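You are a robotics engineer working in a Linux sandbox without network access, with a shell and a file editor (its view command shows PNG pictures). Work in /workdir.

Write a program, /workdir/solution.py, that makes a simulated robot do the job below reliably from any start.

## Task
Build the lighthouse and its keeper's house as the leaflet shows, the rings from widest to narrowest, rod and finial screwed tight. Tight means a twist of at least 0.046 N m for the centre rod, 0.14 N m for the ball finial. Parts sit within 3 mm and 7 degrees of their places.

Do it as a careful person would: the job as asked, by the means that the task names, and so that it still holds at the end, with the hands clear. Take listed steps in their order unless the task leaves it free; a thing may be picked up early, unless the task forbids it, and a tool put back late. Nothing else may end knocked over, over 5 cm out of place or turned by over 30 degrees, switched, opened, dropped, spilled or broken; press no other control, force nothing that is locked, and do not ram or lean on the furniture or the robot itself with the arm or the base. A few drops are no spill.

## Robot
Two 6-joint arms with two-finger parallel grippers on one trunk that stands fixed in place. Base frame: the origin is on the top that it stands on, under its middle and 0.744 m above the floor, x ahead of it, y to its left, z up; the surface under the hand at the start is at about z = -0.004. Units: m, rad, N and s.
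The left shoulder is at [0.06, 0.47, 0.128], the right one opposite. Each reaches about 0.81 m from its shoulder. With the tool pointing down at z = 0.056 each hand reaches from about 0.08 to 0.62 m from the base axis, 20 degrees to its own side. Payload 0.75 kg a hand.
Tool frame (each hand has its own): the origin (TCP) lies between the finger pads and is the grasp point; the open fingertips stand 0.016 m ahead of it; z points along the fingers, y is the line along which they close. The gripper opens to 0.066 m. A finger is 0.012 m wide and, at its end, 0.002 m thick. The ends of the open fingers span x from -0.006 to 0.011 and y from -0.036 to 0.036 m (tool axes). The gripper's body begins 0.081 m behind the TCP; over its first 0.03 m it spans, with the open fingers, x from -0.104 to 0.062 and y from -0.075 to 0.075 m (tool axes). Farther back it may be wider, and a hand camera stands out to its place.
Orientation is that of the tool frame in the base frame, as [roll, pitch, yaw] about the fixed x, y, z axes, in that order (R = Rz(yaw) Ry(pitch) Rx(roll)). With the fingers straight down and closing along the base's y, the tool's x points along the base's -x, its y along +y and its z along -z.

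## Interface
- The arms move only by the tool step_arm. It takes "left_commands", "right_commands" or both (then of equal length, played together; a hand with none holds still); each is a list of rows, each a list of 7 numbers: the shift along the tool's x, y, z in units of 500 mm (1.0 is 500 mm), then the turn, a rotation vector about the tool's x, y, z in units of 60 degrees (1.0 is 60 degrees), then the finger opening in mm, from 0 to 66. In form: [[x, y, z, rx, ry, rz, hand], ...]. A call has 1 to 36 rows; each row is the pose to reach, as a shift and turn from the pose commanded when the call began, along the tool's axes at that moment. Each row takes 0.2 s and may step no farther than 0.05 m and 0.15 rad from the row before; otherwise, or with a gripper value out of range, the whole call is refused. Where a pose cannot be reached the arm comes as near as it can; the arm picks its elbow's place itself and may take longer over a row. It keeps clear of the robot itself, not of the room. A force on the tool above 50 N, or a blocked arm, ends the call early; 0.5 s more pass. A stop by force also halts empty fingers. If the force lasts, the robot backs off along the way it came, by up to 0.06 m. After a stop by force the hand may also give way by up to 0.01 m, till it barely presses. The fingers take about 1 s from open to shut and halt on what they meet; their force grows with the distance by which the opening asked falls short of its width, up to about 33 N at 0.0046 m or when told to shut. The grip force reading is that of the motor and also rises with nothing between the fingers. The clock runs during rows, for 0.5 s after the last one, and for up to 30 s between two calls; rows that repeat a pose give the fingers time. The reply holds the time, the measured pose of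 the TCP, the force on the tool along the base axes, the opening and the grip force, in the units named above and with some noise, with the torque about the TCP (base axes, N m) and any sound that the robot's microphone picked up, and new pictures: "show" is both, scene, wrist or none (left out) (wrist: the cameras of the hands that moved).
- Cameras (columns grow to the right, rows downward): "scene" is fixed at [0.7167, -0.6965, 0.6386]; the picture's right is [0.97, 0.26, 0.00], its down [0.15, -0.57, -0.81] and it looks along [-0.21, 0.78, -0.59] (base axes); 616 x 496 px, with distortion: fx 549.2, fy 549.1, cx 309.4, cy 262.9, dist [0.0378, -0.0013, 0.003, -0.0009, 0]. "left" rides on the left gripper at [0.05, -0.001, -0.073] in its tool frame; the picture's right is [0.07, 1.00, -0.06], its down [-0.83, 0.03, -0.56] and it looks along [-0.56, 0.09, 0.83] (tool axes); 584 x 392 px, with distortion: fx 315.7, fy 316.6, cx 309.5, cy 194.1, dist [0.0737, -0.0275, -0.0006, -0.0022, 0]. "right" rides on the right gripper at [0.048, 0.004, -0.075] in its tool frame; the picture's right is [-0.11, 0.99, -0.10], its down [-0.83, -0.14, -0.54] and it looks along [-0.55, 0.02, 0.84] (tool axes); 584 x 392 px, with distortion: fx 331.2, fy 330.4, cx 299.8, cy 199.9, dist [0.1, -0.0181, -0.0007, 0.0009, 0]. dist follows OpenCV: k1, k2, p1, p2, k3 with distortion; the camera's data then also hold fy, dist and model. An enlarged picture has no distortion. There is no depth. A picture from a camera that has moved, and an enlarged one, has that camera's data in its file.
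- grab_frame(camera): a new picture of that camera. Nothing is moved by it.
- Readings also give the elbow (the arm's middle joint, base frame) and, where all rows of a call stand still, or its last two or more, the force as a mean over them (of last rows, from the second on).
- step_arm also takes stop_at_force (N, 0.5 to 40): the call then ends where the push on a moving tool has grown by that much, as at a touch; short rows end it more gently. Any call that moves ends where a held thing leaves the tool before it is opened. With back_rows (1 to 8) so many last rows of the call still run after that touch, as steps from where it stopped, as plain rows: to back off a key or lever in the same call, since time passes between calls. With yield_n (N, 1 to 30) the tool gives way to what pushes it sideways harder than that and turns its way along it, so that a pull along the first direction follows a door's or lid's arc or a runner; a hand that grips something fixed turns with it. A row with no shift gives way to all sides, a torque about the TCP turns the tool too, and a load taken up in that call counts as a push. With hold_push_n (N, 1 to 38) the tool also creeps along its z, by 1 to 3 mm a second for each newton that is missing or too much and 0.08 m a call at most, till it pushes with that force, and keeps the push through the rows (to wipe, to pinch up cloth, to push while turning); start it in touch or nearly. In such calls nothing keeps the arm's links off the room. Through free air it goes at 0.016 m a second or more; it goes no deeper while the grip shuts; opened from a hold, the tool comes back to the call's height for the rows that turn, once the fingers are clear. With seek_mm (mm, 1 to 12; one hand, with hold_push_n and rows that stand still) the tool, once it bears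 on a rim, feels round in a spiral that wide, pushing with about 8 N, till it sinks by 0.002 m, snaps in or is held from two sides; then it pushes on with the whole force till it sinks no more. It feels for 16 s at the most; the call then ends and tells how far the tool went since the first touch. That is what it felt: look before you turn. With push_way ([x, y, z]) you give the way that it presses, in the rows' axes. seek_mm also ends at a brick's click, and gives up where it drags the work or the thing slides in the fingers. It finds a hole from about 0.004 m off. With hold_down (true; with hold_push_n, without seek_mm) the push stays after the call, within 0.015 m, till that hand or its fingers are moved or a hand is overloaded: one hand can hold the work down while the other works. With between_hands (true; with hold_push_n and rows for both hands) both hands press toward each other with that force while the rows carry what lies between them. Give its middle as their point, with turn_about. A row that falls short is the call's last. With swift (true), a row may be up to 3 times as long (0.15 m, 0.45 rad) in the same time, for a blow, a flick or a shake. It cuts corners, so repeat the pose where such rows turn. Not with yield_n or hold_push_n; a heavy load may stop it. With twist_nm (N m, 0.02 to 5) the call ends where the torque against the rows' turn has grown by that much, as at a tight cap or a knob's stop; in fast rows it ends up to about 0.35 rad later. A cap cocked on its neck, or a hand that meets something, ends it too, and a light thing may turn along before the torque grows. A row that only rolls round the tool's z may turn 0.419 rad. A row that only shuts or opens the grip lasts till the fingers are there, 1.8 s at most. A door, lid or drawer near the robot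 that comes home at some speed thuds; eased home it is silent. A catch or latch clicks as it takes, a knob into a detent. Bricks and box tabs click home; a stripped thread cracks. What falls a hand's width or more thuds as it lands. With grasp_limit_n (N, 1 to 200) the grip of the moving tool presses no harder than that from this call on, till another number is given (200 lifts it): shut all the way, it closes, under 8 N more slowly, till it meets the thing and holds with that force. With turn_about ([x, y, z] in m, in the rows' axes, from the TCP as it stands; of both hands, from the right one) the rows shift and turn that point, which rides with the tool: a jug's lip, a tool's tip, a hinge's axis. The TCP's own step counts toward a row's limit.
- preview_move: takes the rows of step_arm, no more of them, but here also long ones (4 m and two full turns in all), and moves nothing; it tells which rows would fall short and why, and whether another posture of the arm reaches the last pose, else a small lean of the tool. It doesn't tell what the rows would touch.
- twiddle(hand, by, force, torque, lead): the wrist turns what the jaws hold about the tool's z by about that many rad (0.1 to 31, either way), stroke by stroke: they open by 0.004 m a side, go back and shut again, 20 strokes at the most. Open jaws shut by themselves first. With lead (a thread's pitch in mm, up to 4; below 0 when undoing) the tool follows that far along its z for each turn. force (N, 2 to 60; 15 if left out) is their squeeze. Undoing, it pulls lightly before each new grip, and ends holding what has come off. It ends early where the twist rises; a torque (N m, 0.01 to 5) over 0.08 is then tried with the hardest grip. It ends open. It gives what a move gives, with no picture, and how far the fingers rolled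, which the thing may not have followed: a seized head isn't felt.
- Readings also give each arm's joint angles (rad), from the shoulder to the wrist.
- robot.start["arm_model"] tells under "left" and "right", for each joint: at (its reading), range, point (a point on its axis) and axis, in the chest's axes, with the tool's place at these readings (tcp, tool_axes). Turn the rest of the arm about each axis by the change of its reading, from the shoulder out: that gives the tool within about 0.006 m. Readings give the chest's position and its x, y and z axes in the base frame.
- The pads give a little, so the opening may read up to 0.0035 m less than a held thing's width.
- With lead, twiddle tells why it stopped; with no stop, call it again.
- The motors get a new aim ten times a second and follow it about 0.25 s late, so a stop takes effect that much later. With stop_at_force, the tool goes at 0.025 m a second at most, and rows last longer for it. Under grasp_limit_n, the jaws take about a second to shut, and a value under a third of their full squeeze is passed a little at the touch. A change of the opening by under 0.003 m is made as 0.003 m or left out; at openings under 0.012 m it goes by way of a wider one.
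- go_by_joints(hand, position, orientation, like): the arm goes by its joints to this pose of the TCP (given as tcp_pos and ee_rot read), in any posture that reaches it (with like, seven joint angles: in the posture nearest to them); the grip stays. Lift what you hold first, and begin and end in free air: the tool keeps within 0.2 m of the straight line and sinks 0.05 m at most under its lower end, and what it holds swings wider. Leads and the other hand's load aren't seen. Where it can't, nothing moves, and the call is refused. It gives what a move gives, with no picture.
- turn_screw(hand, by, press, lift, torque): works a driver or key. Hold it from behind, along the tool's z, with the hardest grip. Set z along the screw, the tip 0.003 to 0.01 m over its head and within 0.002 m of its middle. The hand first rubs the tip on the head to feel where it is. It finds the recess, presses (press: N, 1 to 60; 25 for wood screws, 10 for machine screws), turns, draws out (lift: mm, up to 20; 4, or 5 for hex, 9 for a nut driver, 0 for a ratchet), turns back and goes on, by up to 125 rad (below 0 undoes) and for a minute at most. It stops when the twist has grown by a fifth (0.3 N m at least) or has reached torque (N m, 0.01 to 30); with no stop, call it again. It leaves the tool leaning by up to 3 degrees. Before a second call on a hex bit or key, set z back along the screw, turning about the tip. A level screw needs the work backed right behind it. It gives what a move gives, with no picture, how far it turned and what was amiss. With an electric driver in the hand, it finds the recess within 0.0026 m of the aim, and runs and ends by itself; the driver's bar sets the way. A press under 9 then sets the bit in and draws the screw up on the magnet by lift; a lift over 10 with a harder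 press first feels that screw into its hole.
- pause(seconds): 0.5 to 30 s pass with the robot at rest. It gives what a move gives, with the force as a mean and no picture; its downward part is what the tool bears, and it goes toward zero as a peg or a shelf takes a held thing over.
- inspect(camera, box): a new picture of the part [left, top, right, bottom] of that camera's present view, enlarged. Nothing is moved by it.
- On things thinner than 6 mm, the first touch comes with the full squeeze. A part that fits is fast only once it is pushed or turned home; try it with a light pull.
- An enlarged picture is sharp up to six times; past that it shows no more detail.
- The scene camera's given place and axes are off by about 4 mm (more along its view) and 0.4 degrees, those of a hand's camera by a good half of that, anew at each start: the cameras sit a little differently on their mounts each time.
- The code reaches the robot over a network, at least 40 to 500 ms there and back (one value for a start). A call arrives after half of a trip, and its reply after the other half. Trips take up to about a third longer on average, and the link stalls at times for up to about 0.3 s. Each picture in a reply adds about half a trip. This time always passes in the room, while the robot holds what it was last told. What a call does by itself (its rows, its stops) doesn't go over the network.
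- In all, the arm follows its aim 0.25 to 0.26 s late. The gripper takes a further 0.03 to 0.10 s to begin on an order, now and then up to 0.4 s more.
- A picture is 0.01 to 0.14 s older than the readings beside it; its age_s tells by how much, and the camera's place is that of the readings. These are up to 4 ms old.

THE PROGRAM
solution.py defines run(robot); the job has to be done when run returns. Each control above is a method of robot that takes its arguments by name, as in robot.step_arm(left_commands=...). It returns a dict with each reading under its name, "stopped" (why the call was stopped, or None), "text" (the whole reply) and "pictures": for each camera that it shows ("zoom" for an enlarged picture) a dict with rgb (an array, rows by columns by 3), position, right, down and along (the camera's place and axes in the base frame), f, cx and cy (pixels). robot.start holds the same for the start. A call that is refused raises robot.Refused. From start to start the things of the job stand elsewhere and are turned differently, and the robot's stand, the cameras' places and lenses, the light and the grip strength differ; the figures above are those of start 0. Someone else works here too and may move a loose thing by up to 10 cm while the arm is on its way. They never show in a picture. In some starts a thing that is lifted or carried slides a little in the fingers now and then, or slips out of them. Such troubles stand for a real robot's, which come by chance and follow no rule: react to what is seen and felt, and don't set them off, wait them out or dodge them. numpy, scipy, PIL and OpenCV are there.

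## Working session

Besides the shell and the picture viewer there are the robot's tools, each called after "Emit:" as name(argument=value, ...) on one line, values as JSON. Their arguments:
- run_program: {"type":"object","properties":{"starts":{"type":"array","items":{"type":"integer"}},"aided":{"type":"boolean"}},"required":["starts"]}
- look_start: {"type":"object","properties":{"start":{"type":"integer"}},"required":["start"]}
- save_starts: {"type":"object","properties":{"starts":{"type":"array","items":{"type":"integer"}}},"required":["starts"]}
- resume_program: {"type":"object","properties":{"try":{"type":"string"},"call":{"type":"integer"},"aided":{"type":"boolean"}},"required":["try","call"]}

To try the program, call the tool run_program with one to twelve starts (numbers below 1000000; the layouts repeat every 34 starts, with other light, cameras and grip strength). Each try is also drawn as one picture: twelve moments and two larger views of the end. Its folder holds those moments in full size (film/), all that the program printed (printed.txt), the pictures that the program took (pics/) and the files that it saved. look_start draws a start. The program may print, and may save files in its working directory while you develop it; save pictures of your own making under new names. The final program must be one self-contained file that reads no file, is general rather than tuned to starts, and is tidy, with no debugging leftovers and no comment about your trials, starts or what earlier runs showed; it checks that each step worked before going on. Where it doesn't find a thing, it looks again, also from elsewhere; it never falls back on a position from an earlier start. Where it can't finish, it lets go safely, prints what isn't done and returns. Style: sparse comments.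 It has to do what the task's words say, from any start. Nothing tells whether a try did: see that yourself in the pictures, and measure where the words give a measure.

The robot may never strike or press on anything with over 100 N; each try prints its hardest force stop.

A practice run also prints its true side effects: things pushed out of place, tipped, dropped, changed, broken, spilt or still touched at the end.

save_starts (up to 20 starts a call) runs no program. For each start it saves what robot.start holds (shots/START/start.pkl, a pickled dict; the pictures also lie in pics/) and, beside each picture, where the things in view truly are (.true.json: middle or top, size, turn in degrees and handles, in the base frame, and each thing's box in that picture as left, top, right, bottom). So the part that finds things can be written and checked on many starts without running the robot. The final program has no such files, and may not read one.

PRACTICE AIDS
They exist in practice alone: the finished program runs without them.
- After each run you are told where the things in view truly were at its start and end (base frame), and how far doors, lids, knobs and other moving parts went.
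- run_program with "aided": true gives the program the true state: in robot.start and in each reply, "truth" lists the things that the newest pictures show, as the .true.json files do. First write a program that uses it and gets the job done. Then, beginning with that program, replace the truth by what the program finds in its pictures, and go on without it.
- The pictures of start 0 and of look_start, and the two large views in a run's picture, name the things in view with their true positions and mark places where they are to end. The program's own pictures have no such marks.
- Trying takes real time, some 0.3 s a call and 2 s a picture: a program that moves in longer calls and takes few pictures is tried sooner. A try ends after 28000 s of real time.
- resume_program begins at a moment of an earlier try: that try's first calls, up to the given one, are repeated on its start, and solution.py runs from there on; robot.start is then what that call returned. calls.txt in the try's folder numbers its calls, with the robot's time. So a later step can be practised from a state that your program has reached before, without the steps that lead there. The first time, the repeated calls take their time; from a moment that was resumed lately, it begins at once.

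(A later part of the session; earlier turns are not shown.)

```bash
cd /workdir; cat src/f_arm.py src/g_cell.py
```

```text
class Setback(Exception):
    """A step did not work; it may on another attempt."""


class Arm:
    """One arm: where its readings put it, where it truly is, and how to move it finely.

    The joints stick, so each stays put till its aim has crossed a band; aims are set at the band's edge."""
    FAULTS = np.r_[spread(3, (0.3, 0.3, 0.1)), np.full(3, 3 * MM), 0.015, 0.02, 0.025, 0.05, 0.04, 0.05,
                   np.full(6, 0.012), 0, 0.002, 0.004, 0.012, 0.012, 0, np.full(6, 0.004)]
    STIFFNESS = np.array([165.0, 210, 420, 60, 100, 20])
    USUAL = np.array([0.6, 0.3, 1.4, 0.0, 1.0, 0.0])

    def __init__(self, robot, side, belief):
        self.robot, self.side, self.belief = robot, side, belief
        start = robot.start
        self.chain = Chain(start['arm_model'][side], np.array(start['chest position']))
        self.real = copy.copy(self.chain)
        self.value, self.span = np.zeros(len(self.FAULTS)), None
        belief.doubt(self, self.FAULTS)
        self.q = np.array(start[side + '_joint angles'])[Chain.JOINTS]
        self.edges = np.zeros((2, 6))
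        self.opening, self.limit, self.held, self.stance = 66.0, 200.0, None, None
        self.take(start)
        self.aim, self.commanded, self.adrift = self.q.copy(), self.reading, True
        self.trunk = Thing('trunk', TRUNK, pose(self.chain.shoulder), Scale(MM))
        mount = inv(self.reading) @ camera_pose(start['pictures'][side])
        self.camera = belief.doubt(Camera(side, start['pictures'][side], mount, self), spread(2.5, 0.3))

    def take(self, reply):
        side, before = self.side, self.q
        self.reading = pose(reply[side + '_tcp_pos'], Rotation.from_euler('xyz', reply[side + '_ee_rot']).as_matrix())
        self.q = self.chain.refine(np.array(reply[side + '_joint angles'])[Chain.JOINTS], self.reading)
        self.width, self.squeeze = reply[side + '_width'] / MM, reply[side + '_finger_force']
        self.force = np.array(reply[side + '_contact_force'])
        moved = norm(self.q - before)
        keep = np.exp(-0.5 * (moved / 0.6) ** 2 - moved / 5)
        self.belief.fade(slice(self.span.stop - 6, self.span.stop), keep, self.FAULTS[-6:])
        self.value = np.r_[self.value[:-6], keep * self.value[-6:]]
        self.move(0)

    def move(self, d):
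        self.value = self.value + d
        self.real.lengths = self.chain.lengths + self.value[6:9]
        self.base = nudged(pose(self.chain.shoulder), self.value[:6]) @ pose(-self.chain.shoulder)
        self.T = self.true_pose(self.q)

    @property
    def empty(self):
        return self.width < 5 or self.squeeze < 2

    def causes(self, q):
        return np.hstack([np.eye(6), np.diag(q - self.USUAL), np.diag(self.chain.gravity(q)), np.eye(6)])

    def bent(self, q):
        return q + self.causes(q) @ self.value[9:]

    def true_pose(self, q):
        return self.base @ self.real.fk(self.bent(q))

    def slopes(self, size):
        q = self.bent(self.q)
        T, points, _ = self.real.frames(q)
        J = np.zeros((6, size))
        links = np.vstack([unit([points[2] - points[1], points[3] - points[2], T[:3, 2]]).T, np.zeros((3, 3))])
        J[:, self.span] = np.hstack([carried(T[:3, 3] - points[0]), links, self.real.jacobian(q) @ self.causes(self.q)])
        return J

    def postures(self, T):
        """The readings at which the tool is truly at T."""
        found = []
        for true in self.real.ik(inv(self.base) @ T):
            q = 2 * true - self.bent(true)
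            found.append(q + true - self.bent(q))
        return found

    def near(self, T, q=None):
        """The posture for T that follows on from q, or None."""
        q = self.q if q is None else q
        found = [q + wrap(p - q) for p in self.postures(T)]
        best = min(found, key=lambda p: norm(p - q), default=None)
        return best if best is not None and self.room(best) > 0 else None

    def room(self, q):
        """How far the posture is from the joints' ends and from a straight elbow."""
        return min(np.minimum(q - self.chain.low, self.chain.high - q).min() - 0.06,
                   0.7 * (q[2] - self.chain.crank - 0.14))

    def strain(self, q):
        """How awkward a posture is: near a limit, with a straight wrist, or twisted."""
        return ((0.12 / (self.room(q) + 0.02)) ** 2 + (0.33 / (abs(q[4]) + 0.01)) ** 4
                + 0.08 * q[3] ** 2 + 0.02 * q[5] ** 2)

    def parts(self, q=None, opening=None):
        """Fingers, palm, forearm and upper arm, now or in another posture."""
        T, points, axes = self.real.frames(self.bent(self.q if q is None else q))
        opening = round(2 * (self.width if opening is None else opening)) / 2
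        links = [pose(points[k], np.c_[cross(axes[1], z), axes[1], z])
                 for k in (2, 1) for z in [unit(points[k + 1] - points[k])]]
        return [Thing(f'{self.side} {name}', shape, self.base @ at, Scale(MM)) for name, shape, at in
                zip(('fingers', 'palm', 'forearm', 'upper arm'), (finger_shape(opening), PALM, FOREARM, UPPER_ARM),
                    (T, T, *links))]

    def line(self, T, step=0.012, start=None):
        """Postures along the straight way to T, or None."""
        q = self.q if start is None else start
        first = self.true_pose(q)
        d = gap(first, T)
        n, path = int(max(norm(d[:3]) / step, norm(d[3:]) / (5 * step))) + 2, []
        for k in range(n):
            q = self.near(nudged(first, d * np.sin((k + 1) / n * np.pi / 2)), q)
            if q is None:
                return None
            path.append(q)
        return path

    def glide(self, T, step=0.012, learn=0.15):
        path = self.line(T, step)
        if path is None:
            raise Setback(f'the {self.side} arm does not reach so far')
        self.follow(path + path[-1:], learn)

    def grip(self, opening, limit=None):
        self.opening = opening
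        options = {} if limit in (None, self.limit) else {'grasp_limit_n': limit}
        self.limit = limit or self.limit
        self.send([self.aim] * 3, **options)

    def lean_on(self, force):
        """The lead of the aims that presses straight down with so many newtons."""
        return -force * self.chain.jacobian(self.q)[2] / self.STIFFNESS

    def press(self, force):
        """Press down for a moment."""
        rest, push = self.aim, self.lean_on(force)
        self.send([rest + share * push for share in (0.3, 0.6, 0.85, 1, 1, 1, 0.6, 0.2, 0)])

    def bear_down(self, force):
        """Press down till the next move."""
        rest, push = self.aim, self.lean_on(force)
        self.send([rest + share * push for share in (0.2, 0.4, 0.6, 0.8, 1)])

    def band(self, q):
        """The lead of the aim at which each joint begins to move down, and up."""
        load = self.chain.gravity(q)
        middle = load * (0, -0.003, -0.0019, 0, 0, 0)
        half = np.array([0.003, 0.006, 0.009, 0.004, 0.005, 0.004]) + abs(load) * (0, 0.00165, 0, 0, 0, 0)
        return np.array([middle - half, middle + half]) + self.edges

    def send(self, aims, **options):
        """Play joint aims as rows."""
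        poses, last = [], self.aim
        for aim in aims:
            step = gap(self.chain.fk(last), self.chain.fk(aim))
            n = int(max(norm(step[:3]) / 0.045, norm(step[3:]) / 0.135, abs(aim - last).max() / 0.2)) + 1
            poses += [last + (aim - last) * (k + 1) / n for k in range(n)]
            last = aim
        for first in range(0, len(poses), 36):
            batch = poses[first:first + 36]
            moves = [inv(self.commanded) @ self.chain.fk(aim) for aim in batch]
            rows = [[*map(float, np.r_[D[:3, 3] / 0.5, rotvec(D[:3, :3]) / (60 * DEG)]), float(self.opening)]
                    for D in moves]
            reply = self.robot.step_arm(**{self.side + '_commands': rows}, **options)
            self.aim, self.commanded = batch[-1], self.chain.fk(batch[-1])
            self.take(reply)
            if reply['stopped'] or 'out of reach' in reply['text']:
                self.aim, self.commanded, self.adrift = self.q.copy(), self.reading, True
                raise Setback(f'the {self.side} arm was stopped on its way')

    def follow(self, path, learn=0.15):
        """Lead the joints through the postures of a path."""
        aims, last, lead = [], self.q, self.aim - self.q
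        way = np.zeros(6)
        for q in path:
            moving = abs(q - last) > 0.0008
            turned = moving & (np.sign(q - last) != way)
            way = np.where(moving, np.sign(q - last), way)
            band = self.band(q)
            before, lead = lead, np.where(way > 0, band[1], np.where(way < 0, band[0], lead))
            if (abs(lead - before) * turned > 0.008).any():
                aims.append(last + lead)
            aims.append(q + lead)
            last = np.where(moving, q, last)
        self.send(aims)
        short = learn * np.clip(path[-1] - self.q, -0.012, 0.012) * (not self.adrift)
        self.edges += short * np.array([np.where(way < 0, 1, 0.5), np.where(way > 0, 1, 0.5)]) * abs(way)
        self.edges = np.clip(self.edges, -0.025, 0.025)

    def jump(self, q):
        """Go to a posture by the robot's own joint move, which also pins down what is commanded."""
        T = self.chain.fk(q)
        reply = self.robot.go_by_joints(hand=self.side, position=T[:3, 3].tolist(), like=np.insert(q, 2, 0).tolist(),
                                        orientation=Rotation.from_matrix(T[:3, :3]).as_euler('xyz').tolist())
        self.aim, self.commanded, self.adrift = q.copy(), T, False
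        self.take(reply)


IN_HAND = spread((3, 0.3, 3), (1, 7, 1))


class Cell:
    """The robot and what stands before it: looking, and moving clear of things."""

    def __init__(self, robot):
        self.robot, self.belief = robot, Belief()
        self.arms = [Arm(robot, side, self.belief) for side in ('left', 'right')]
        picture = robot.start['pictures']['scene']
        self.scene = self.belief.doubt(Camera('scene', picture, camera_pose(picture)), spread(7, 0.55))
        self.scale = self.belief.doubt(Scale(KIT_SCALE), [0.035])
        self.table = self.belief.doubt(Frame(pose(-MAT * EZ)), spread((0.01, 0.01, 6), (0.1, 0.1, 0.001)))
        self.things = {}
        self.random = np.random.default_rng(0)

    def other(self, arm):
        return self.arms[arm is self.arms[0]]

    def model(self, name, T):
        return Thing(name, shape_of(name), T, Scale(MM) if name == 'leaflet' else self.scale)

    def put(self, name, T, sigma, parent=None):
        if name not in self.things:
            self.things[name] = self.model(name, T)
        self.belief.hang(self.things[name], parent or self.table, sigma, T)
        return self.things[name]

    def off_mat(self, P):
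        """How far outside the mat's outline each point lies."""
        mat = self.things['mat']
        return (abs(mat.local(P)[:, :2]) - mat.shape.corners[:, :2].max(0)).max(1) * mat.scale.value

    def screens(self, camera):
        """Whatever may hide a thing from this camera."""
        parts = [part for arm in self.arms for part in arm.parts()[:1 if arm.camera is camera else 4]]
        return parts + list(self.things.values())

    def snap(self, camera, box):
        return View(self.robot.inspect(camera=camera.name, box=box)['pictures']['zoom'], camera.T)

    def overview(self, camera):
        return self.snap(camera, [0, 0, *camera.size.tolist()])

    def panorama(self, camera, points, tiles):
        """Enlarged pictures of all the tiles that hold some of the points, joined into one view."""
        uv = camera.pixels(points)
        size = camera.size * min(1, 1.08 / tiles)
        corners = itertools.product(*(np.linspace(0, camera.size[k] - size[k], tiles) for k in (0, 1)))
        views = [self.snap(camera, [int(round(v)) for v in (*low, *(low + size))]) for low in map(np.array, corners)
                 if ((uv >= low) & (uv <= low + size)).all(1).any()]
        return joined(views)

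    def look(self, camera, things, points=None):
        """Take a picture of the things and learn from it; gives the names of those that were found."""
        points = np.vstack([thing.point(thing.shape.corners) for thing in things]) if points is None else points
        doubt = max(np.sqrt(np.trace(self.belief.between(thing, camera)[:3, :3])) for thing in things)
        away = np.linalg.norm(points - camera.T[:3, 3], axis=1).min()
        view = self.snap(camera, camera.box_around(points, (2 * doubt + 4 * MM) / away * camera.f))
        screens, found = self.screens(camera), []
        for thing in sorted(things, key=lambda thing: -len(view.outline(thing, view.in_front(thing, screens, 0))[0])):
            if self.study(camera, view, thing, all(other.root is not thing.root for other in found)):
                found.append(thing)
        return {thing.name for thing in found}

    def study(self, camera, view, thing, unsure=True):
        """Fit a thing where it is expected or, if that fits badly, as if it had been nudged."""
        view.T, screens = camera.T, self.screens(camera)
        fit = track(view, thing, self.belief.between(thing, camera), screens)
        loose = thing.root
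        if unsure and fit.merit < 0.75 and fit.count >= 12 and loose.span is not None:
            sure = self.belief.cov.copy()
            self.belief.loosen(loose, spread((7, 7, 0), (0, 0, 5)) if loose.parent is self.table else IN_HAND)
            second = track(view, thing, self.belief.between(thing, camera), screens)
            if second.merit > max(fit.merit + 0.15, 0.62) and second.count >= 20:
                fit = second
            else:
                self.belief.cov = sure
        if fit.share > 0.5 and fit.surprise < 30 and fit.count >= 12:
            self.belief.learn(thing, camera, fit.thing, fit.info)
            return fit

    def sight(self, camera, points, things, T=None):
        """The share of the points that nothing but the things themselves hides from a camera."""
        T = camera.T if T is None else T
        free = camera.sees(points, T)
        for screen in self.screens(camera):
            if screen not in things and screen.name != 'mat' and free.any():
                if screen.name.startswith(camera.name):
                    screen = screen.at(T @ inv(camera.value))
                free &= ~screen.hides(T[:3, 3], points + unit(T[:3, 3] - points) * 4 * MM, 0)
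        return free.mean()

    def regard(self, things, points):
        """Look at some things with each camera that has the points in sight; gives the names found."""
        cameras = sorted([self.scene] + [arm.camera for arm in self.arms], key=lambda c: -norm(c.T[:3, 3] - points[0]))
        return {name for camera in cameras if self.sight(camera, points, things) > 0.3
                for name in self.look(camera, things, points)}

    def level(self, P):
        """The height of the mat or the table under each point."""
        return self.table.T[2, 3] + MAT * (self.off_mat(P) < 3 * MM if 'mat' in self.things else 1)

    def obstacles(self, arm, without=(), arms=True):
        things = [thing for thing in self.things.values()
                  if thing is not arm.held and thing not in without and thing.name != 'mat']
        parts = self.other(arm).parts(opening=66) if arms else []
        return Obstacles(things + parts + [self.other(arm).trunk], self.level, wary=parts)

    def travel(self, arm, goal):
        """Take the arm to a posture, by way of others if need be."""
        obstacles = self.obstacles(arm)

        def room(q):
            return obstacles.room(arm, q, max(arm.width, arm.opening), arm.held)

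        start, ends = arm.q, (min(room(arm.q), 0.03), min(room(goal), 0.03))

        def between(a, b):
            tips = [arm.chain.fk(q)[:3, 3] for q in (a, (a + b) / 2, b)]
            n = int(max(abs(b - a).max() / 0.07, (norm(tips[1] - tips[0]) + norm(tips[2] - tips[1])) / 0.02)) + 2
            return [a + (b - a) * (k + 1) / n for k in range(n)]

        def clear(a, b):
            return all(room(q) > min(0.028, ends[0] - 0.002 + 0.04 * norm(q - start),
                                     ends[1] - 0.002 + 0.04 * norm(q - goal))
                       for q in sorted(between(a, b), key=lambda _: self.random.random()))

        def raised(q, by):
            return q - np.array([0, by, 0, 0, -0.6 * by * np.sign(q[4]), 0])

        ways = [[]] + [[raised(q, by) for q in at] for by in (0.12, 0.25, 0.45) for at in ([start], [goal], [start, goal])]
        for attempt in range(150):
            if attempt < len(ways):
                way = ways[attempt]
            else:
                via = (start + goal) / 2 + self.random.normal(0, (0.3, 0.25, 0.3, 0.2, 0.2, 0.3)) - (0, 0.4, 0, 0, 0, 0)
                way = [raised(start, self.random.uniform(0, 0.3)), via, raised(goal, self.random.uniform(0, 0.3))]
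            stops = [start] + way + [goal]
            if all(arm.room(q) > -0.03 for q in way) and all(clear(a, b) for a, b in zip(stops, stops[1:])):
                path = np.array([start] + [q for a, b in zip(stops, stops[1:]) for q in between(a, b)])
                n = int(len(path) * 0.75) + 3
                at = (1 - np.cos(np.arange(1, n + 1) / n * np.pi)) / 2 * (len(path) - 1)
                eased = np.column_stack([np.interp(at, np.arange(len(path)), joint) for joint in path.T])
                arm.follow(list(eased) + [goal])
                if arm.adrift or norm(gap(arm.reading, arm.chain.fk(goal)) / spread(8, 3)) > 1:
                    arm.jump(goal + arm.band(goal).mean(0))
                return
        raise Setback(f'no clear way for the {arm.side} arm')

    def withdraw(self, arm):
        """Back a hand out of whatever it is close to."""
        obstacles = self.obstacles(arm)
        paths = [arm.line(shifted(arm.T, up * EZ - back * arm.T[:3, 2]), 0.006)
                 for up, back in ((0.03, 0.03), (0.04, 0), (0.01, 0.04), (0, 0.04), (0.015, 0))]
        paths = list(filter(None, paths)) or [[arm.q - (0, by, -by, 0, 0, 0) for by in np.linspace(0.02, 0.16, 8)]]
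        arm.follow(max(paths, key=lambda path: np.mean([obstacles.room(arm, q, arm.width, arm.held) for q in path])))

    def parked(self, arm):
        return arm.postures(pose((0.28, np.sign(arm.chain.shoulder[1]) * 0.52, 0.32), hand_axes(0, 0.3)))[0]

    def park(self, arm):
        if norm(arm.q - self.parked(arm)) > 0.2:
            self.travel(arm, self.parked(arm))


class Obstacles:
    """Points on all that an arm must keep clear of, and the level under it."""

    def __init__(self, things, level, within=0.035, wary=()):
        self.points = np.vstack([thing.point(thing.shape.skin) for thing in things])
        self.margins = np.concatenate([np.full(len(thing.shape.skin), 0.012 * (thing in wary)) for thing in things])
        self.level, self.within = level, within

    def gap_to(self, thing, sunk=0.0):
        corners = thing.point(thing.shape.corners)
        near = ((self.points > corners.min(0) - self.within) & (self.points < corners.max(0) + self.within)).all(1)
        height = (corners[:, 2] - self.level(corners)).min() + sunk
        return (thing.distance(self.points[near]) - self.margins[near]).min(initial=min(self.within, height))

    def room(self, arm, q, opening, load=None, fingers=0.0):
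        """The least clearance in a posture; so much more is granted to the fingers."""
        parts = arm.parts(q, opening)
        gaps = [self.gap_to(part, more) + more for part, more in zip(parts, (fingers, 0, -0.004, -0.004))]
        if load:
            gaps.append(self.gap_to(load.at(parts[0].T @ load.value)))
        if norm(parts[0].T[:3, 3] - arm.chain.shoulder) < 0.36:
            palm = parts[1].point(PALM.corners)
            gaps += [arm.trunk.distance(palm).min() - 0.036, parts[3].distance(palm).min() - 0.06]
        return min(gaps)
```

```bash
cd /workdir; cat src/h_plan.py src/i_find.py
```

```text
# The fingertips' heights over a part's foot, the best first; how far ahead of the TCP its axis lies; its width (mm).
HOLDS = {'spruce': ((3.5, 7), 7, 31.8), 'house': ((9, 16), 2, 42), 'roof': ((3.5, 8), 6, 56),
         'chimney': ((4, 8), 8, 16.8), 'rod': ((125, 100, 150, 175, 80), 8, 11.8), 'gallery': ((2,), 9, 56),
         'lens': ((7, 12), 7, 22.7), 'glazing': ((15, 20), 6, 35.2), 'cap': ((2.2, 4), 10, 44),
         'finial': ((3, 7), 9, 22.8), **{name: ((6, 12), 6, 57 - 3.2 * k) for k, name in enumerate(RINGS)}}
LEANS = np.array([30, 42, 18, 52, 58, 5, -15, -30, -42, 62, 66, 72, -58, -70, 82, -82, 94, -94, 104]) * DEG
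SWING_STEP = 6 * DEG


class Hold:
    """How the tool sits on a part, but for the turns that leave the part the same."""

    def __init__(self, name, T, width, cost=0.0):
        self.T, self.width, self.cost = T, width, cost
        self.turns = np.arange(0, 360, 180 if name in SQUARE else 6 if name == 'rod' else 12) * DEG

    def grasp(self, turn):
        return pose(R=rz(turn)) @ self.T


def pinch(heading, lean, floor, depth):
    """The tool's pose on an upright part."""
    R = hand_axes(heading, lean)
    tip = min(R[2] @ (x, 0, 16 - depth) for x in (-4.9, 4.9))
    return pose(((floor - tip) * EZ - R @ (1.4, 0, depth)) * MM, R)


def holds_for(thing, lying):
    """All holds in which the part clears the palm, the best first."""
    (floors, depth, width), name, holds = HOLDS[thing.name], thing.name, []
    sides = {'house': [(0, 42, 0), (90, 52, 0)], 'roof': [(90, 56, 0), (0, 50, 2.5)]}.get(name, [(0, width, 0)])
    depth = max(depth, 18.5 - width / 2) if lying else depth
    for (heading, width, extra), (k, floor), (m, lean) in itertools.product(sides, enumerate(floors), enumerate(LEANS)):
        T = pinch(heading * DEG, lean, 1.6 if extra else floor, min(depth + 4, 11) if lean > 1.05 and k else depth)
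        if PALM.distance(apply(inv(T), thing.shape.skin * thing.scale.value) / MM).min() > 3 and not (extra and k):
            holds.append(Hold(name, T, width * thing.scale.value / MM, extra + 0.5 * k + 0.12 * m))
    return sorted(holds, key=lambda hold: hold.cost)


def backed_off(T, by=0.025):
    return shifted(T, by * (EZ - T[:3, 2]))


class Berth:
    """A pose at which a part is taken or left, and the ways for the arms to get there.

    The part comes down from a height of run; if it slides, it can be let go above its place."""

    def __init__(self, cell, thing, T, run=0.0, slides=False, spares=(16, 9)):
        self.thing, self.T, self.run, self.slides, self.spares = thing, T, run, slides, spares
        self.obstacles = {arm: cell.obstacles(arm, [thing], arms=False) for arm in cell.arms}
        foot = thing.at(T).point(thing.shape.corners)
        self.lying = abs(T[2, 2]) < 0.7 and (foot[:, 2] - cell.level(foot)).min() < 5 * MM
        self.known = {}

    def paths(self, arm, tool):
        """For each posture that serves: its strain, and the postures from the berth up."""
        if norm(apply(tool, (0, 0, -0.2)) - arm.chain.shoulder) > 0.615 or tool[2, 2] > 0.3:
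            return
        poses = [shifted(tool, h * EZ) for h in np.linspace(0, self.run, int(np.ceil(self.run / 0.024)) + 1)]
        for q in arm.postures(backed_off(poses[-1])):
            path = [q if arm.room(q) > 0 else None]
            for T in poses[::-1]:
                path.append(None if path[-1] is None else arm.near(T, path[-1]))
            if path[-1] is not None:
                yield max(arm.strain(q) for q in path), path[::-1]

    def best(self, arm, hold):
        """The cheapest stance with this hold, or None."""
        key = (arm, hold.T.round(4).tobytes())
            options = [(*option, grasp) for grasp in map(hold.grasp, hold.turns)
                       for option in self.paths(arm, self.T @ grasp)]
            best = None
            for strain, path, grasp in sorted(options, key=lambda option: option[0]):
                for k, spare in enumerate(self.spares):
                    if strain + k + 0.35 < (best.cost if best else 12):
                        stance = self.stance(arm, grasp, path, hold.width, spare, strain + k)
                        if stance and (best is None or stance.cost < best.cost):
                            best = stance
            self.known[key] = best

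    def stance(self, arm, grasp, path, width, spare, cost):
        opening, rooms = min(width + spare, 66), []
        for q in path[::-1] if self.slides else path:
            room = self.obstacles[arm].room(arm, q, opening, fingers=0.005)
            if room < 0.006 and self.slides and len(rooms) >= 5:
                break
            if room < 0.001:
                return None
            rooms.append(room)
        drop = self.run * (len(path) - len(rooms)) / max(len(path) - 2, 1)
        cost += 0.012 / np.mean(rooms) + 800 * max(0.006 - min(rooms), 0) + 8 * drop + (drop > 0.07)
        return SimpleNamespace(arm=arm, site=self.T, grasp=grasp, path=path, width=width, opening=opening, drop=drop,
                               room=min(rooms), cost=cost)


def transfer(cell, source, target, barred=(), bound=np.inf):
    """The cheapest way to bring a part from one berth to another in one hold: its cost, and the stance to take it."""
    best = (bound, None)
    first, second = sorted((target, source), key=lambda berth: -len(berth.known))
    for hold, arm in itertools.product(holds_for(source.thing, source.lying), cell.arms):
        cost = hold.cost + 1.5 * sum(arm is other and norm(hold.T[2] - T[2]) < 0.1 for other, T in barred)
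        if cost + 1 < best[0] and first.best(arm, hold) and cost + first.best(arm, hold).cost + 0.5 < best[0]:
            if second.best(arm, hold):
                cost += first.best(arm, hold).cost + second.best(arm, hold).cost
                best = min(best, (cost, source.best(arm, hold)), key=lambda option: option[0])
    return best


def free_berths(cell, thing):
    """Free spots on the mat and the rock at which a part can be stood, those that both arms reach first."""
    mat, rock, spots, taken = cell.things['mat'], cell.things['rock'], [], []
    others = cell.obstacles(cell.arms[0], [thing], arms=False).points
    inset = min(thing.shape.corners[:, 0].max() + 2, 18)
    places = [mat.place(x, y, 6.7) for x in np.linspace(-1, 1, 27) * (149 - inset) for y in range(-360, 361, 10)]
    places = [T for T in places if not cell.on_rock(T[None, :3, 3])[0]]
    places += [rock.place(x, y, ROCK_TOP) for x, y in itertools.product(range(-110, 111, 5), range(-60, 61, 5))
               if rock_margin(np.array([[x, y, 0]]))[0] > inset]
    for T in places:
        near = others[(abs(others - T[:3, 3] - 0.052 * EZ) < (0.07, 0.07, 0.05)).all(1)]
        for yaw in np.arange(0, 180, 22.5) * DEG if thing.name in SQUARE else [0]:
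            stood = thing.at(T @ pose(R=rz(yaw)))
            free = thing.shape.distance(stood.local(near) * (1, 1, 0) + 3 * EZ).min(initial=30) * MM
            if free > 0.006:
                spots.append((max(norm(T[:3, 3] - arm.chain.shoulder) for arm in cell.arms) - 2 * free, stood.T))
    for _, T in sorted(spots, key=lambda spot: spot[0]):
        if all(norm((T - other)[:3, 3]) > 0.02 or norm(T - other) > 0.1 for other in taken):
            taken.append(T)
            yield Berth(cell, thing, T, 0.01, spares=(12,))


def route(cell, source, target, barred=()):
    """The stance in which to take a part, and where to bring it: to the target, or first to a spot between."""
    cost, stance = transfer(cell, source, target, barred)
    best, found = (cost, stance, target), 0
    if cost > 6.5 and source.thing.name != 'rod':
        for berth in free_berths(cell, source.thing):
            second, onward = transfer(cell, berth, target, bound=best[0] - 3)
            if onward:
                cost, stance = transfer(cell, source, berth, barred, best[0] - second - 2)
                best = (cost + second + 2, stance, berth) if stance else best
            found += best[1] is not None
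            if found > (12 if best[0] < 10 else 100):
                break
    if best[1] is None:
        raise Setback(f'no hand can bring the {source.thing.name} to its place')
    return best[1:]


def swings(cell, arm, thing, floor, depth, opening):
    """The stretches along which a hand can swing clockwise round an upright part."""
    obstacles, stretches = cell.obstacles(arm, [thing], arms=False), []
    for lean in np.arange(0, 85, 10) * DEG:
        runs, longest = [], []
        for heading in np.arange(4 * np.pi, 0, -SWING_STEP):
            grasp = pinch(heading, lean, floor, depth)
            stops = [SimpleNamespace(grasp=grasp, q=q, lean=lean, parts=arm.parts(q, opening))
                     for q in arm.postures(thing.T @ grasp) if arm.room(q) > 0.15 and abs(q[4]) > 0.35
                     and obstacles.room(arm, q, opening, fingers=0.014) > 0.014]
            runs = [next((run for run in runs if norm(stop.q - run[-1].q) < 0.8), []) + [stop] for stop in stops]
            longest = max([longest] + runs, key=len)
        stretches.append(longest)
    return stretches


def braces(cell, arm, things, points):
    """The best stances in which a hand presses on the rock with its fingertips and leaves some points in sight."""
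    rock, stances = cell.things['rock'], []
    spots = np.array(box(range(-95, 111, 20), range(-45, 46, 18), [ROCK_TOP]))
    for spot in spots[rock_margin(spots) > 12]:
        berth = Berth(cell, rock, rock.place(*spot), spares=(14,))
        for stance in (berth.best(arm, Hold('rock', pinch(0, lean * DEG, 0, 16), 0)) for lean in (20, 38, 52)):
            if stance and stance.room > 0.012:
                q = stance.path[0]
                blocks = np.any([part.hides(cell.scene.T[:3, 3], points, 5) for part in arm.parts(q, 14)], 0).mean()
                stance.cost += 3 * blocks - cell.sight(arm.camera, points, things, arm.true_pose(q) @ arm.camera.value)
                stance.cost -= 8 * min(norm((apply(arm.true_pose(q), -0.12 * EZ) - points.mean(0))[:2]), 0.2)
                stances.append(stance)
    return sorted(stances, key=lambda stance: stance.cost)[:24:2]


def widest_swing(cell, thing, floor, depth, opening, points):
    """The arm that turns a part, the stops of its stroke, and how the other hand holds the rock, if it can."""
    options = []
    for arm in cell.arms:
        stretches, other = swings(cell, arm, thing, floor, depth, opening), cell.other(arm)
        options += [(-4.0, arm, stops, None) for stops in stretches]
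        for brace in braces(cell, other, [thing, thing.root], points):
            near = Obstacles(other.parts(brace.path[0], brace.opening), lambda P: -1.0, 0.05)
            for stops in stretches:
                runs = itertools.groupby(stops, lambda stop: min(map(near.gap_to, stop.parts)) > 0.045)
                options += [(-brace.cost, arm, list(run), brace) for clear, run in runs if clear]
    options = [(worth + 3 * np.log(len(stops) - 3) - 0.3 * stops[0].lean, arm, stops, brace)
               for worth, arm, stops, brace in options if len(stops) > 5]
    if not options:
        raise Setback(f'no room to turn the {thing.name}')
    return max(options, key=lambda option: option[0])[1:]


TABLE = np.array(box(np.arange(0.1, 0.8, 0.03), np.arange(-0.63, 0.64, 0.03), (0, 0.1)))


class Finder(Cell):
    """Finds things anywhere on the table."""

    def __init__(self, robot):
        super().__init__(robot)
        self.handled, self.mistaken = set(), []

    def survey(self, camera, view, names):
        """Look for things all over a view; gives the names of those still missing."""
        if 'mat' not in self.things and self.find(camera, teal_only(view), ['mat']):
            return names
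        missing = self.find(camera, view, ['rock']) if 'rock' in names else []
        if 'leaflet' not in self.things:
            self.find_leaflet(camera, view)
        return missing + self.find(camera, view, [name for name in names if name != 'rock'])

    def search(self, names):
        """Look for things with the scene camera, then with the hands' cameras; gives the names still missing."""
        for arm in self.arms:
            self.park(arm)
        view = self.panorama(self.scene, TABLE, 3)
        built = [thing for thing in self.things.values() if thing.name in names and thing.root.name == 'rock']
        there = [thing.name for thing in built if self.study(self.scene, view, thing)]
        names = [name for name in names if name not in there]
        names += self.study_all(self.scene, view, [thing for thing in self.loose() if thing.name not in names + there])
        return self.scout(self.survey(self.scene, view, self.forget(names)))

    def loose(self):
        return [thing for thing in self.things.values() if thing.name in ('rock', *SEATS) and thing.parent is self.table]

    def forget(self, names):
        self.things = {name: thing for name, thing in self.things.items() if name == 'rock' or name not in names}
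        return names

    def scout(self, names):
        for x, y in itertools.product((0.58, 0.38), (0.12, 0.38, -0.38, -0.12)):
            arm, spot = self.arms[y < 0], np.array([x, y, 0.0])
            obstacles = self.obstacles(arm, arms=False)
            options = (self.vantage(arm, obstacles, spot, distance, heading * DEG, lean * DEG) for distance, heading, lean
                       in itertools.product((0.33, 0.42), (0, 30, -30), (-15, 0, 15)) if 'leaflet' in self.things)
            q = next((q for q in options if q is not None), None) if names else None
            if q is not None and arm.held is None:
                self.park(self.other(arm))
                arm.opening = 66.0
                self.travel(arm, q)
                view = self.panorama(arm.camera, TABLE, 2)
                self.study_all(arm.camera, view, [thing for thing in self.things.values() if thing.name not in names])
                names = self.survey(arm.camera, view, names)
        return names

    def vantage(self, arm, obstacles, point, distance, heading, lean):
        """A clear posture from which the hand's camera sees a point past the fingertips, or None."""
        R = hand_axes(heading + np.arctan2(*(point - arm.chain.shoulder)[1::-1]), lean)
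        T = pose(point - R @ apply(arm.camera.value, distance * unit([0, -0.15, 1])), R)
        postures = [q for q in arm.postures(T) if arm.room(q) > 0.05 and arm.strain(q) < 3
                    and obstacles.room(arm, q, 66) >= 0.03]
        return min(postures, key=arm.strain, default=None)

    def study_all(self, camera, view, things):
        """Learn from those of the things that are in plain view; gives the names of any that are not there."""
        gone = []
        for thing in things:
            points = thing.point(thing.shape.corners)
            if thing.name in ('rock', *SEATS) and self.sight(camera, points, [thing]) > 0.9:
                if view.inside(view.project(points)).all() and not self.study(camera, view, thing):
                    gone.append(thing.name)
        return gone

    def find_leaflet(self, camera, view):
        view.T, mat = camera.T, self.things['mat']
        S = np.diag(np.r_[spread((35, 35, 1), (1, 1, 4)), 0.02] ** 2)
        fits = [track(view, self.model('leaflet', mat.place(x=-235) @ pose(R=rz(turn))), S, [])
                for turn in np.arange(-15, 16, 3) * DEG]
        self.put('leaflet', max(fits, key=lambda fit: fit.merit).thing.T, spread(3, 1))

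    def on_rock(self, P):
        rock = self.things.get('rock')
        return np.zeros(len(P), bool) if rock is None else rock_margin(rock.local(P)) > 0

    def laid(self, name, way, spot):
        """Models that rest over a spot, flat or tipped on the mat's edge, and how unsure their poses are."""
        at = np.r_[spot, 0][None]
        if name == 'mat':
            rests = [(0, spread((8, 8, 0.1), (0.05, 0.05, 1.5)))]
        elif name == 'rock':
            rests = [(MAT, spread((8, 8, 0.3), (0.1, 0.1, 5)))]
        elif self.on_rock(at)[0]:
            rests = [(MAT + ROCK_TOP * self.scale.value, spread((6, 6, 1.5), (5, 5, 6)))]
        else:
            radius = np.ptp(shape_of(name).corners @ way[:2, :3].T, axis=0).max() / 2 * KIT_SCALE
            outside = self.off_mat(at)[0]
            rests = [(MAT * (outside < radius / 2), spread((6, 6, 0.7), (1.5, 1.5, 6)))]
            rests += [(0.6 * MAT, spread((6, 6, 2.5), (9, 9, 6)))] if -6 * MM < outside < radius + 6 * MM else []
        return [(Thing(name, shape_of(name), shifted(way, np.r_[spot, z]), self.scale, self.table), sigma)
                for z, sigma in rests]

    def sightings(self, camera, view, chart, screens, name, upset, count):
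        """Fits of one part to the blobs of its colour."""
        ways, shape = ways_to_lie(name, upset), shape_of(name)
        large = np.ptp(shape.corners, axis=0).max() > 100
        footprints = [apply(T, shape.corners * KIT_SCALE)[:, :2] for T in (ways if large else ways[:1])]
        fits = []
        for spot, contrasts in chart.blobs(TINTS[name], footprints, count // 6 if large else count):
            guesses = []
            for k in np.argsort(-contrasts)[:6] if large else range(len(ways)):
                guess = self.laid(name, ways[k], spot)[0][0]
                _, uv, normal, _ = view.outline(guess, spacing=5.0)
                if len(uv) >= 8:
                    origin = guess.T[:3, 3]
                    pixels = view.f / norm(origin - view.T[:3, 3])
                    shrink = max(2, round(pixels * 1.2 * MM))
                    score = view.match(uv, normal, 20 * MM * pixels, shrink)
                    for cell, value in peaks(score, 2, 3 if large else 1):
                        at = view.on_level(view.project(origin) + (cell - len(score) // 2) * shrink, origin[2])
                        guesses.append((value, k, spot + (at - origin)[:2], len(uv)))
            for value, k, at, whole in sorted(guesses, key=lambda guess: -guess[0])[:10 if large else 4]:
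                for guess, sigma in self.laid(name, ways[k], at) if value > 0.2 else []:
                    S = self.belief.between(guess, camera) + np.diag(np.r_[sigma, 0.008] ** 2)
                    fit = Fit(view, guess, S, view.in_front(guess, screens, 10), (20, 9, 5, 4) if large else (9, 5, 4))
                    fit.sigma = sigma
                    fit.rank = (fit.merit + min(contrasts.max() - 0.35, 0) + 0.5 * min(fit.count / whole - 0.5, 0)
                                + 0.1 * (name in ('mat', 'rock', 'gallery')) - self.suspicion(fit.thing, upset))
                    fit.rank += 0.15 * stud_seen(view, fit.thing) if name == 'rod' else 0
                    fits.append(fit)
        return fits

    def suspicion(self, thing, upset):
        """Parts that were never handled are seldom upset, and a sighting may have proved false before."""
        false = sum(name == thing.name and norm((T - thing.T)[:3, 3]) < 0.025 and T[:3, 2] @ thing.T[:3, 2] > 0.7
                    for name, T in self.mistaken)
        return 0.12 * false + upset * (0.02 if thing.name in self.handled | {'chimney', 'finial'} else 0.13)

    def near_mat(self, P, within):
        reach = np.min([np.linalg.norm(P - arm.chain.shoulder, axis=1) for arm in self.arms], axis=0)
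        return (self.off_mat(P) < within) & (reach < 0.83)

    def charts(self, view, screens, names):
        level = self.table.T[2, 3]
        if names == ['mat']:
            yield Chart(view, level + MAT, screens, lambda P: P[:, 0] > 0)
            return
        yield Chart(view, level + 0.018, screens, lambda P: self.near_mat(P, 0.16 if len(names) > 4 else 0.3))
        if len(names) <= 4 and names != ['rock']:
            yield Chart(view, level + 0.035, [thing for thing in screens if thing.name != 'rock'], self.on_rock)

    def find(self, camera, view, names):
        """Take on the plainest sightings first; gives the names of the things still missing."""
        names = list(names)
        for count, upsets, least in ((12, [False], 0.8), (30, [False, True], 0.64)):
            if not names:
                break
            view.T = camera.T
            screens = [thing for thing in self.screens(camera) if not {thing.name, thing.root.name} & {*names, 'mat'}]
            fits = [fit for chart in self.charts(view, screens, names) for name in names for upset in upsets
                    for fit in self.sightings(camera, view, chart, screens, name, upset, count)]
            for fit in sorted(fits, key=lambda fit: -fit.rank):
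                middle = fit.thing.point(fit.thing.shape.corners.mean(0))[None]
                if fit.thing.name in names and fit.rank > least:
                    if all(other.distance(middle)[0] > 2 * MM for other in screens):
                        names.remove(fit.thing.name)
                        screens.append(self.adopt(camera, view, fit))
        return names

    def adopt(self, camera, view, fit):
        found, since = fit.thing, camera.T @ inv(view.T)
        thing = self.put(found.name, since @ fit.prior, fit.sigma)
        self.belief.learn(thing, camera, found.at(since @ found.T), fit.info)
        if thing.name == 'rod' and 'rests' not in self.things:
            self.put_rests()
        return thing

    def put_rests(self):
        rod = self.things['rod'].T
        self.put('rests', pose((*rod[:2, 3], self.table.T[2, 3] + MAT), rz(np.arctan2(rod[1, 2], rod[0, 2]))),
                 spread(1, 1))
```

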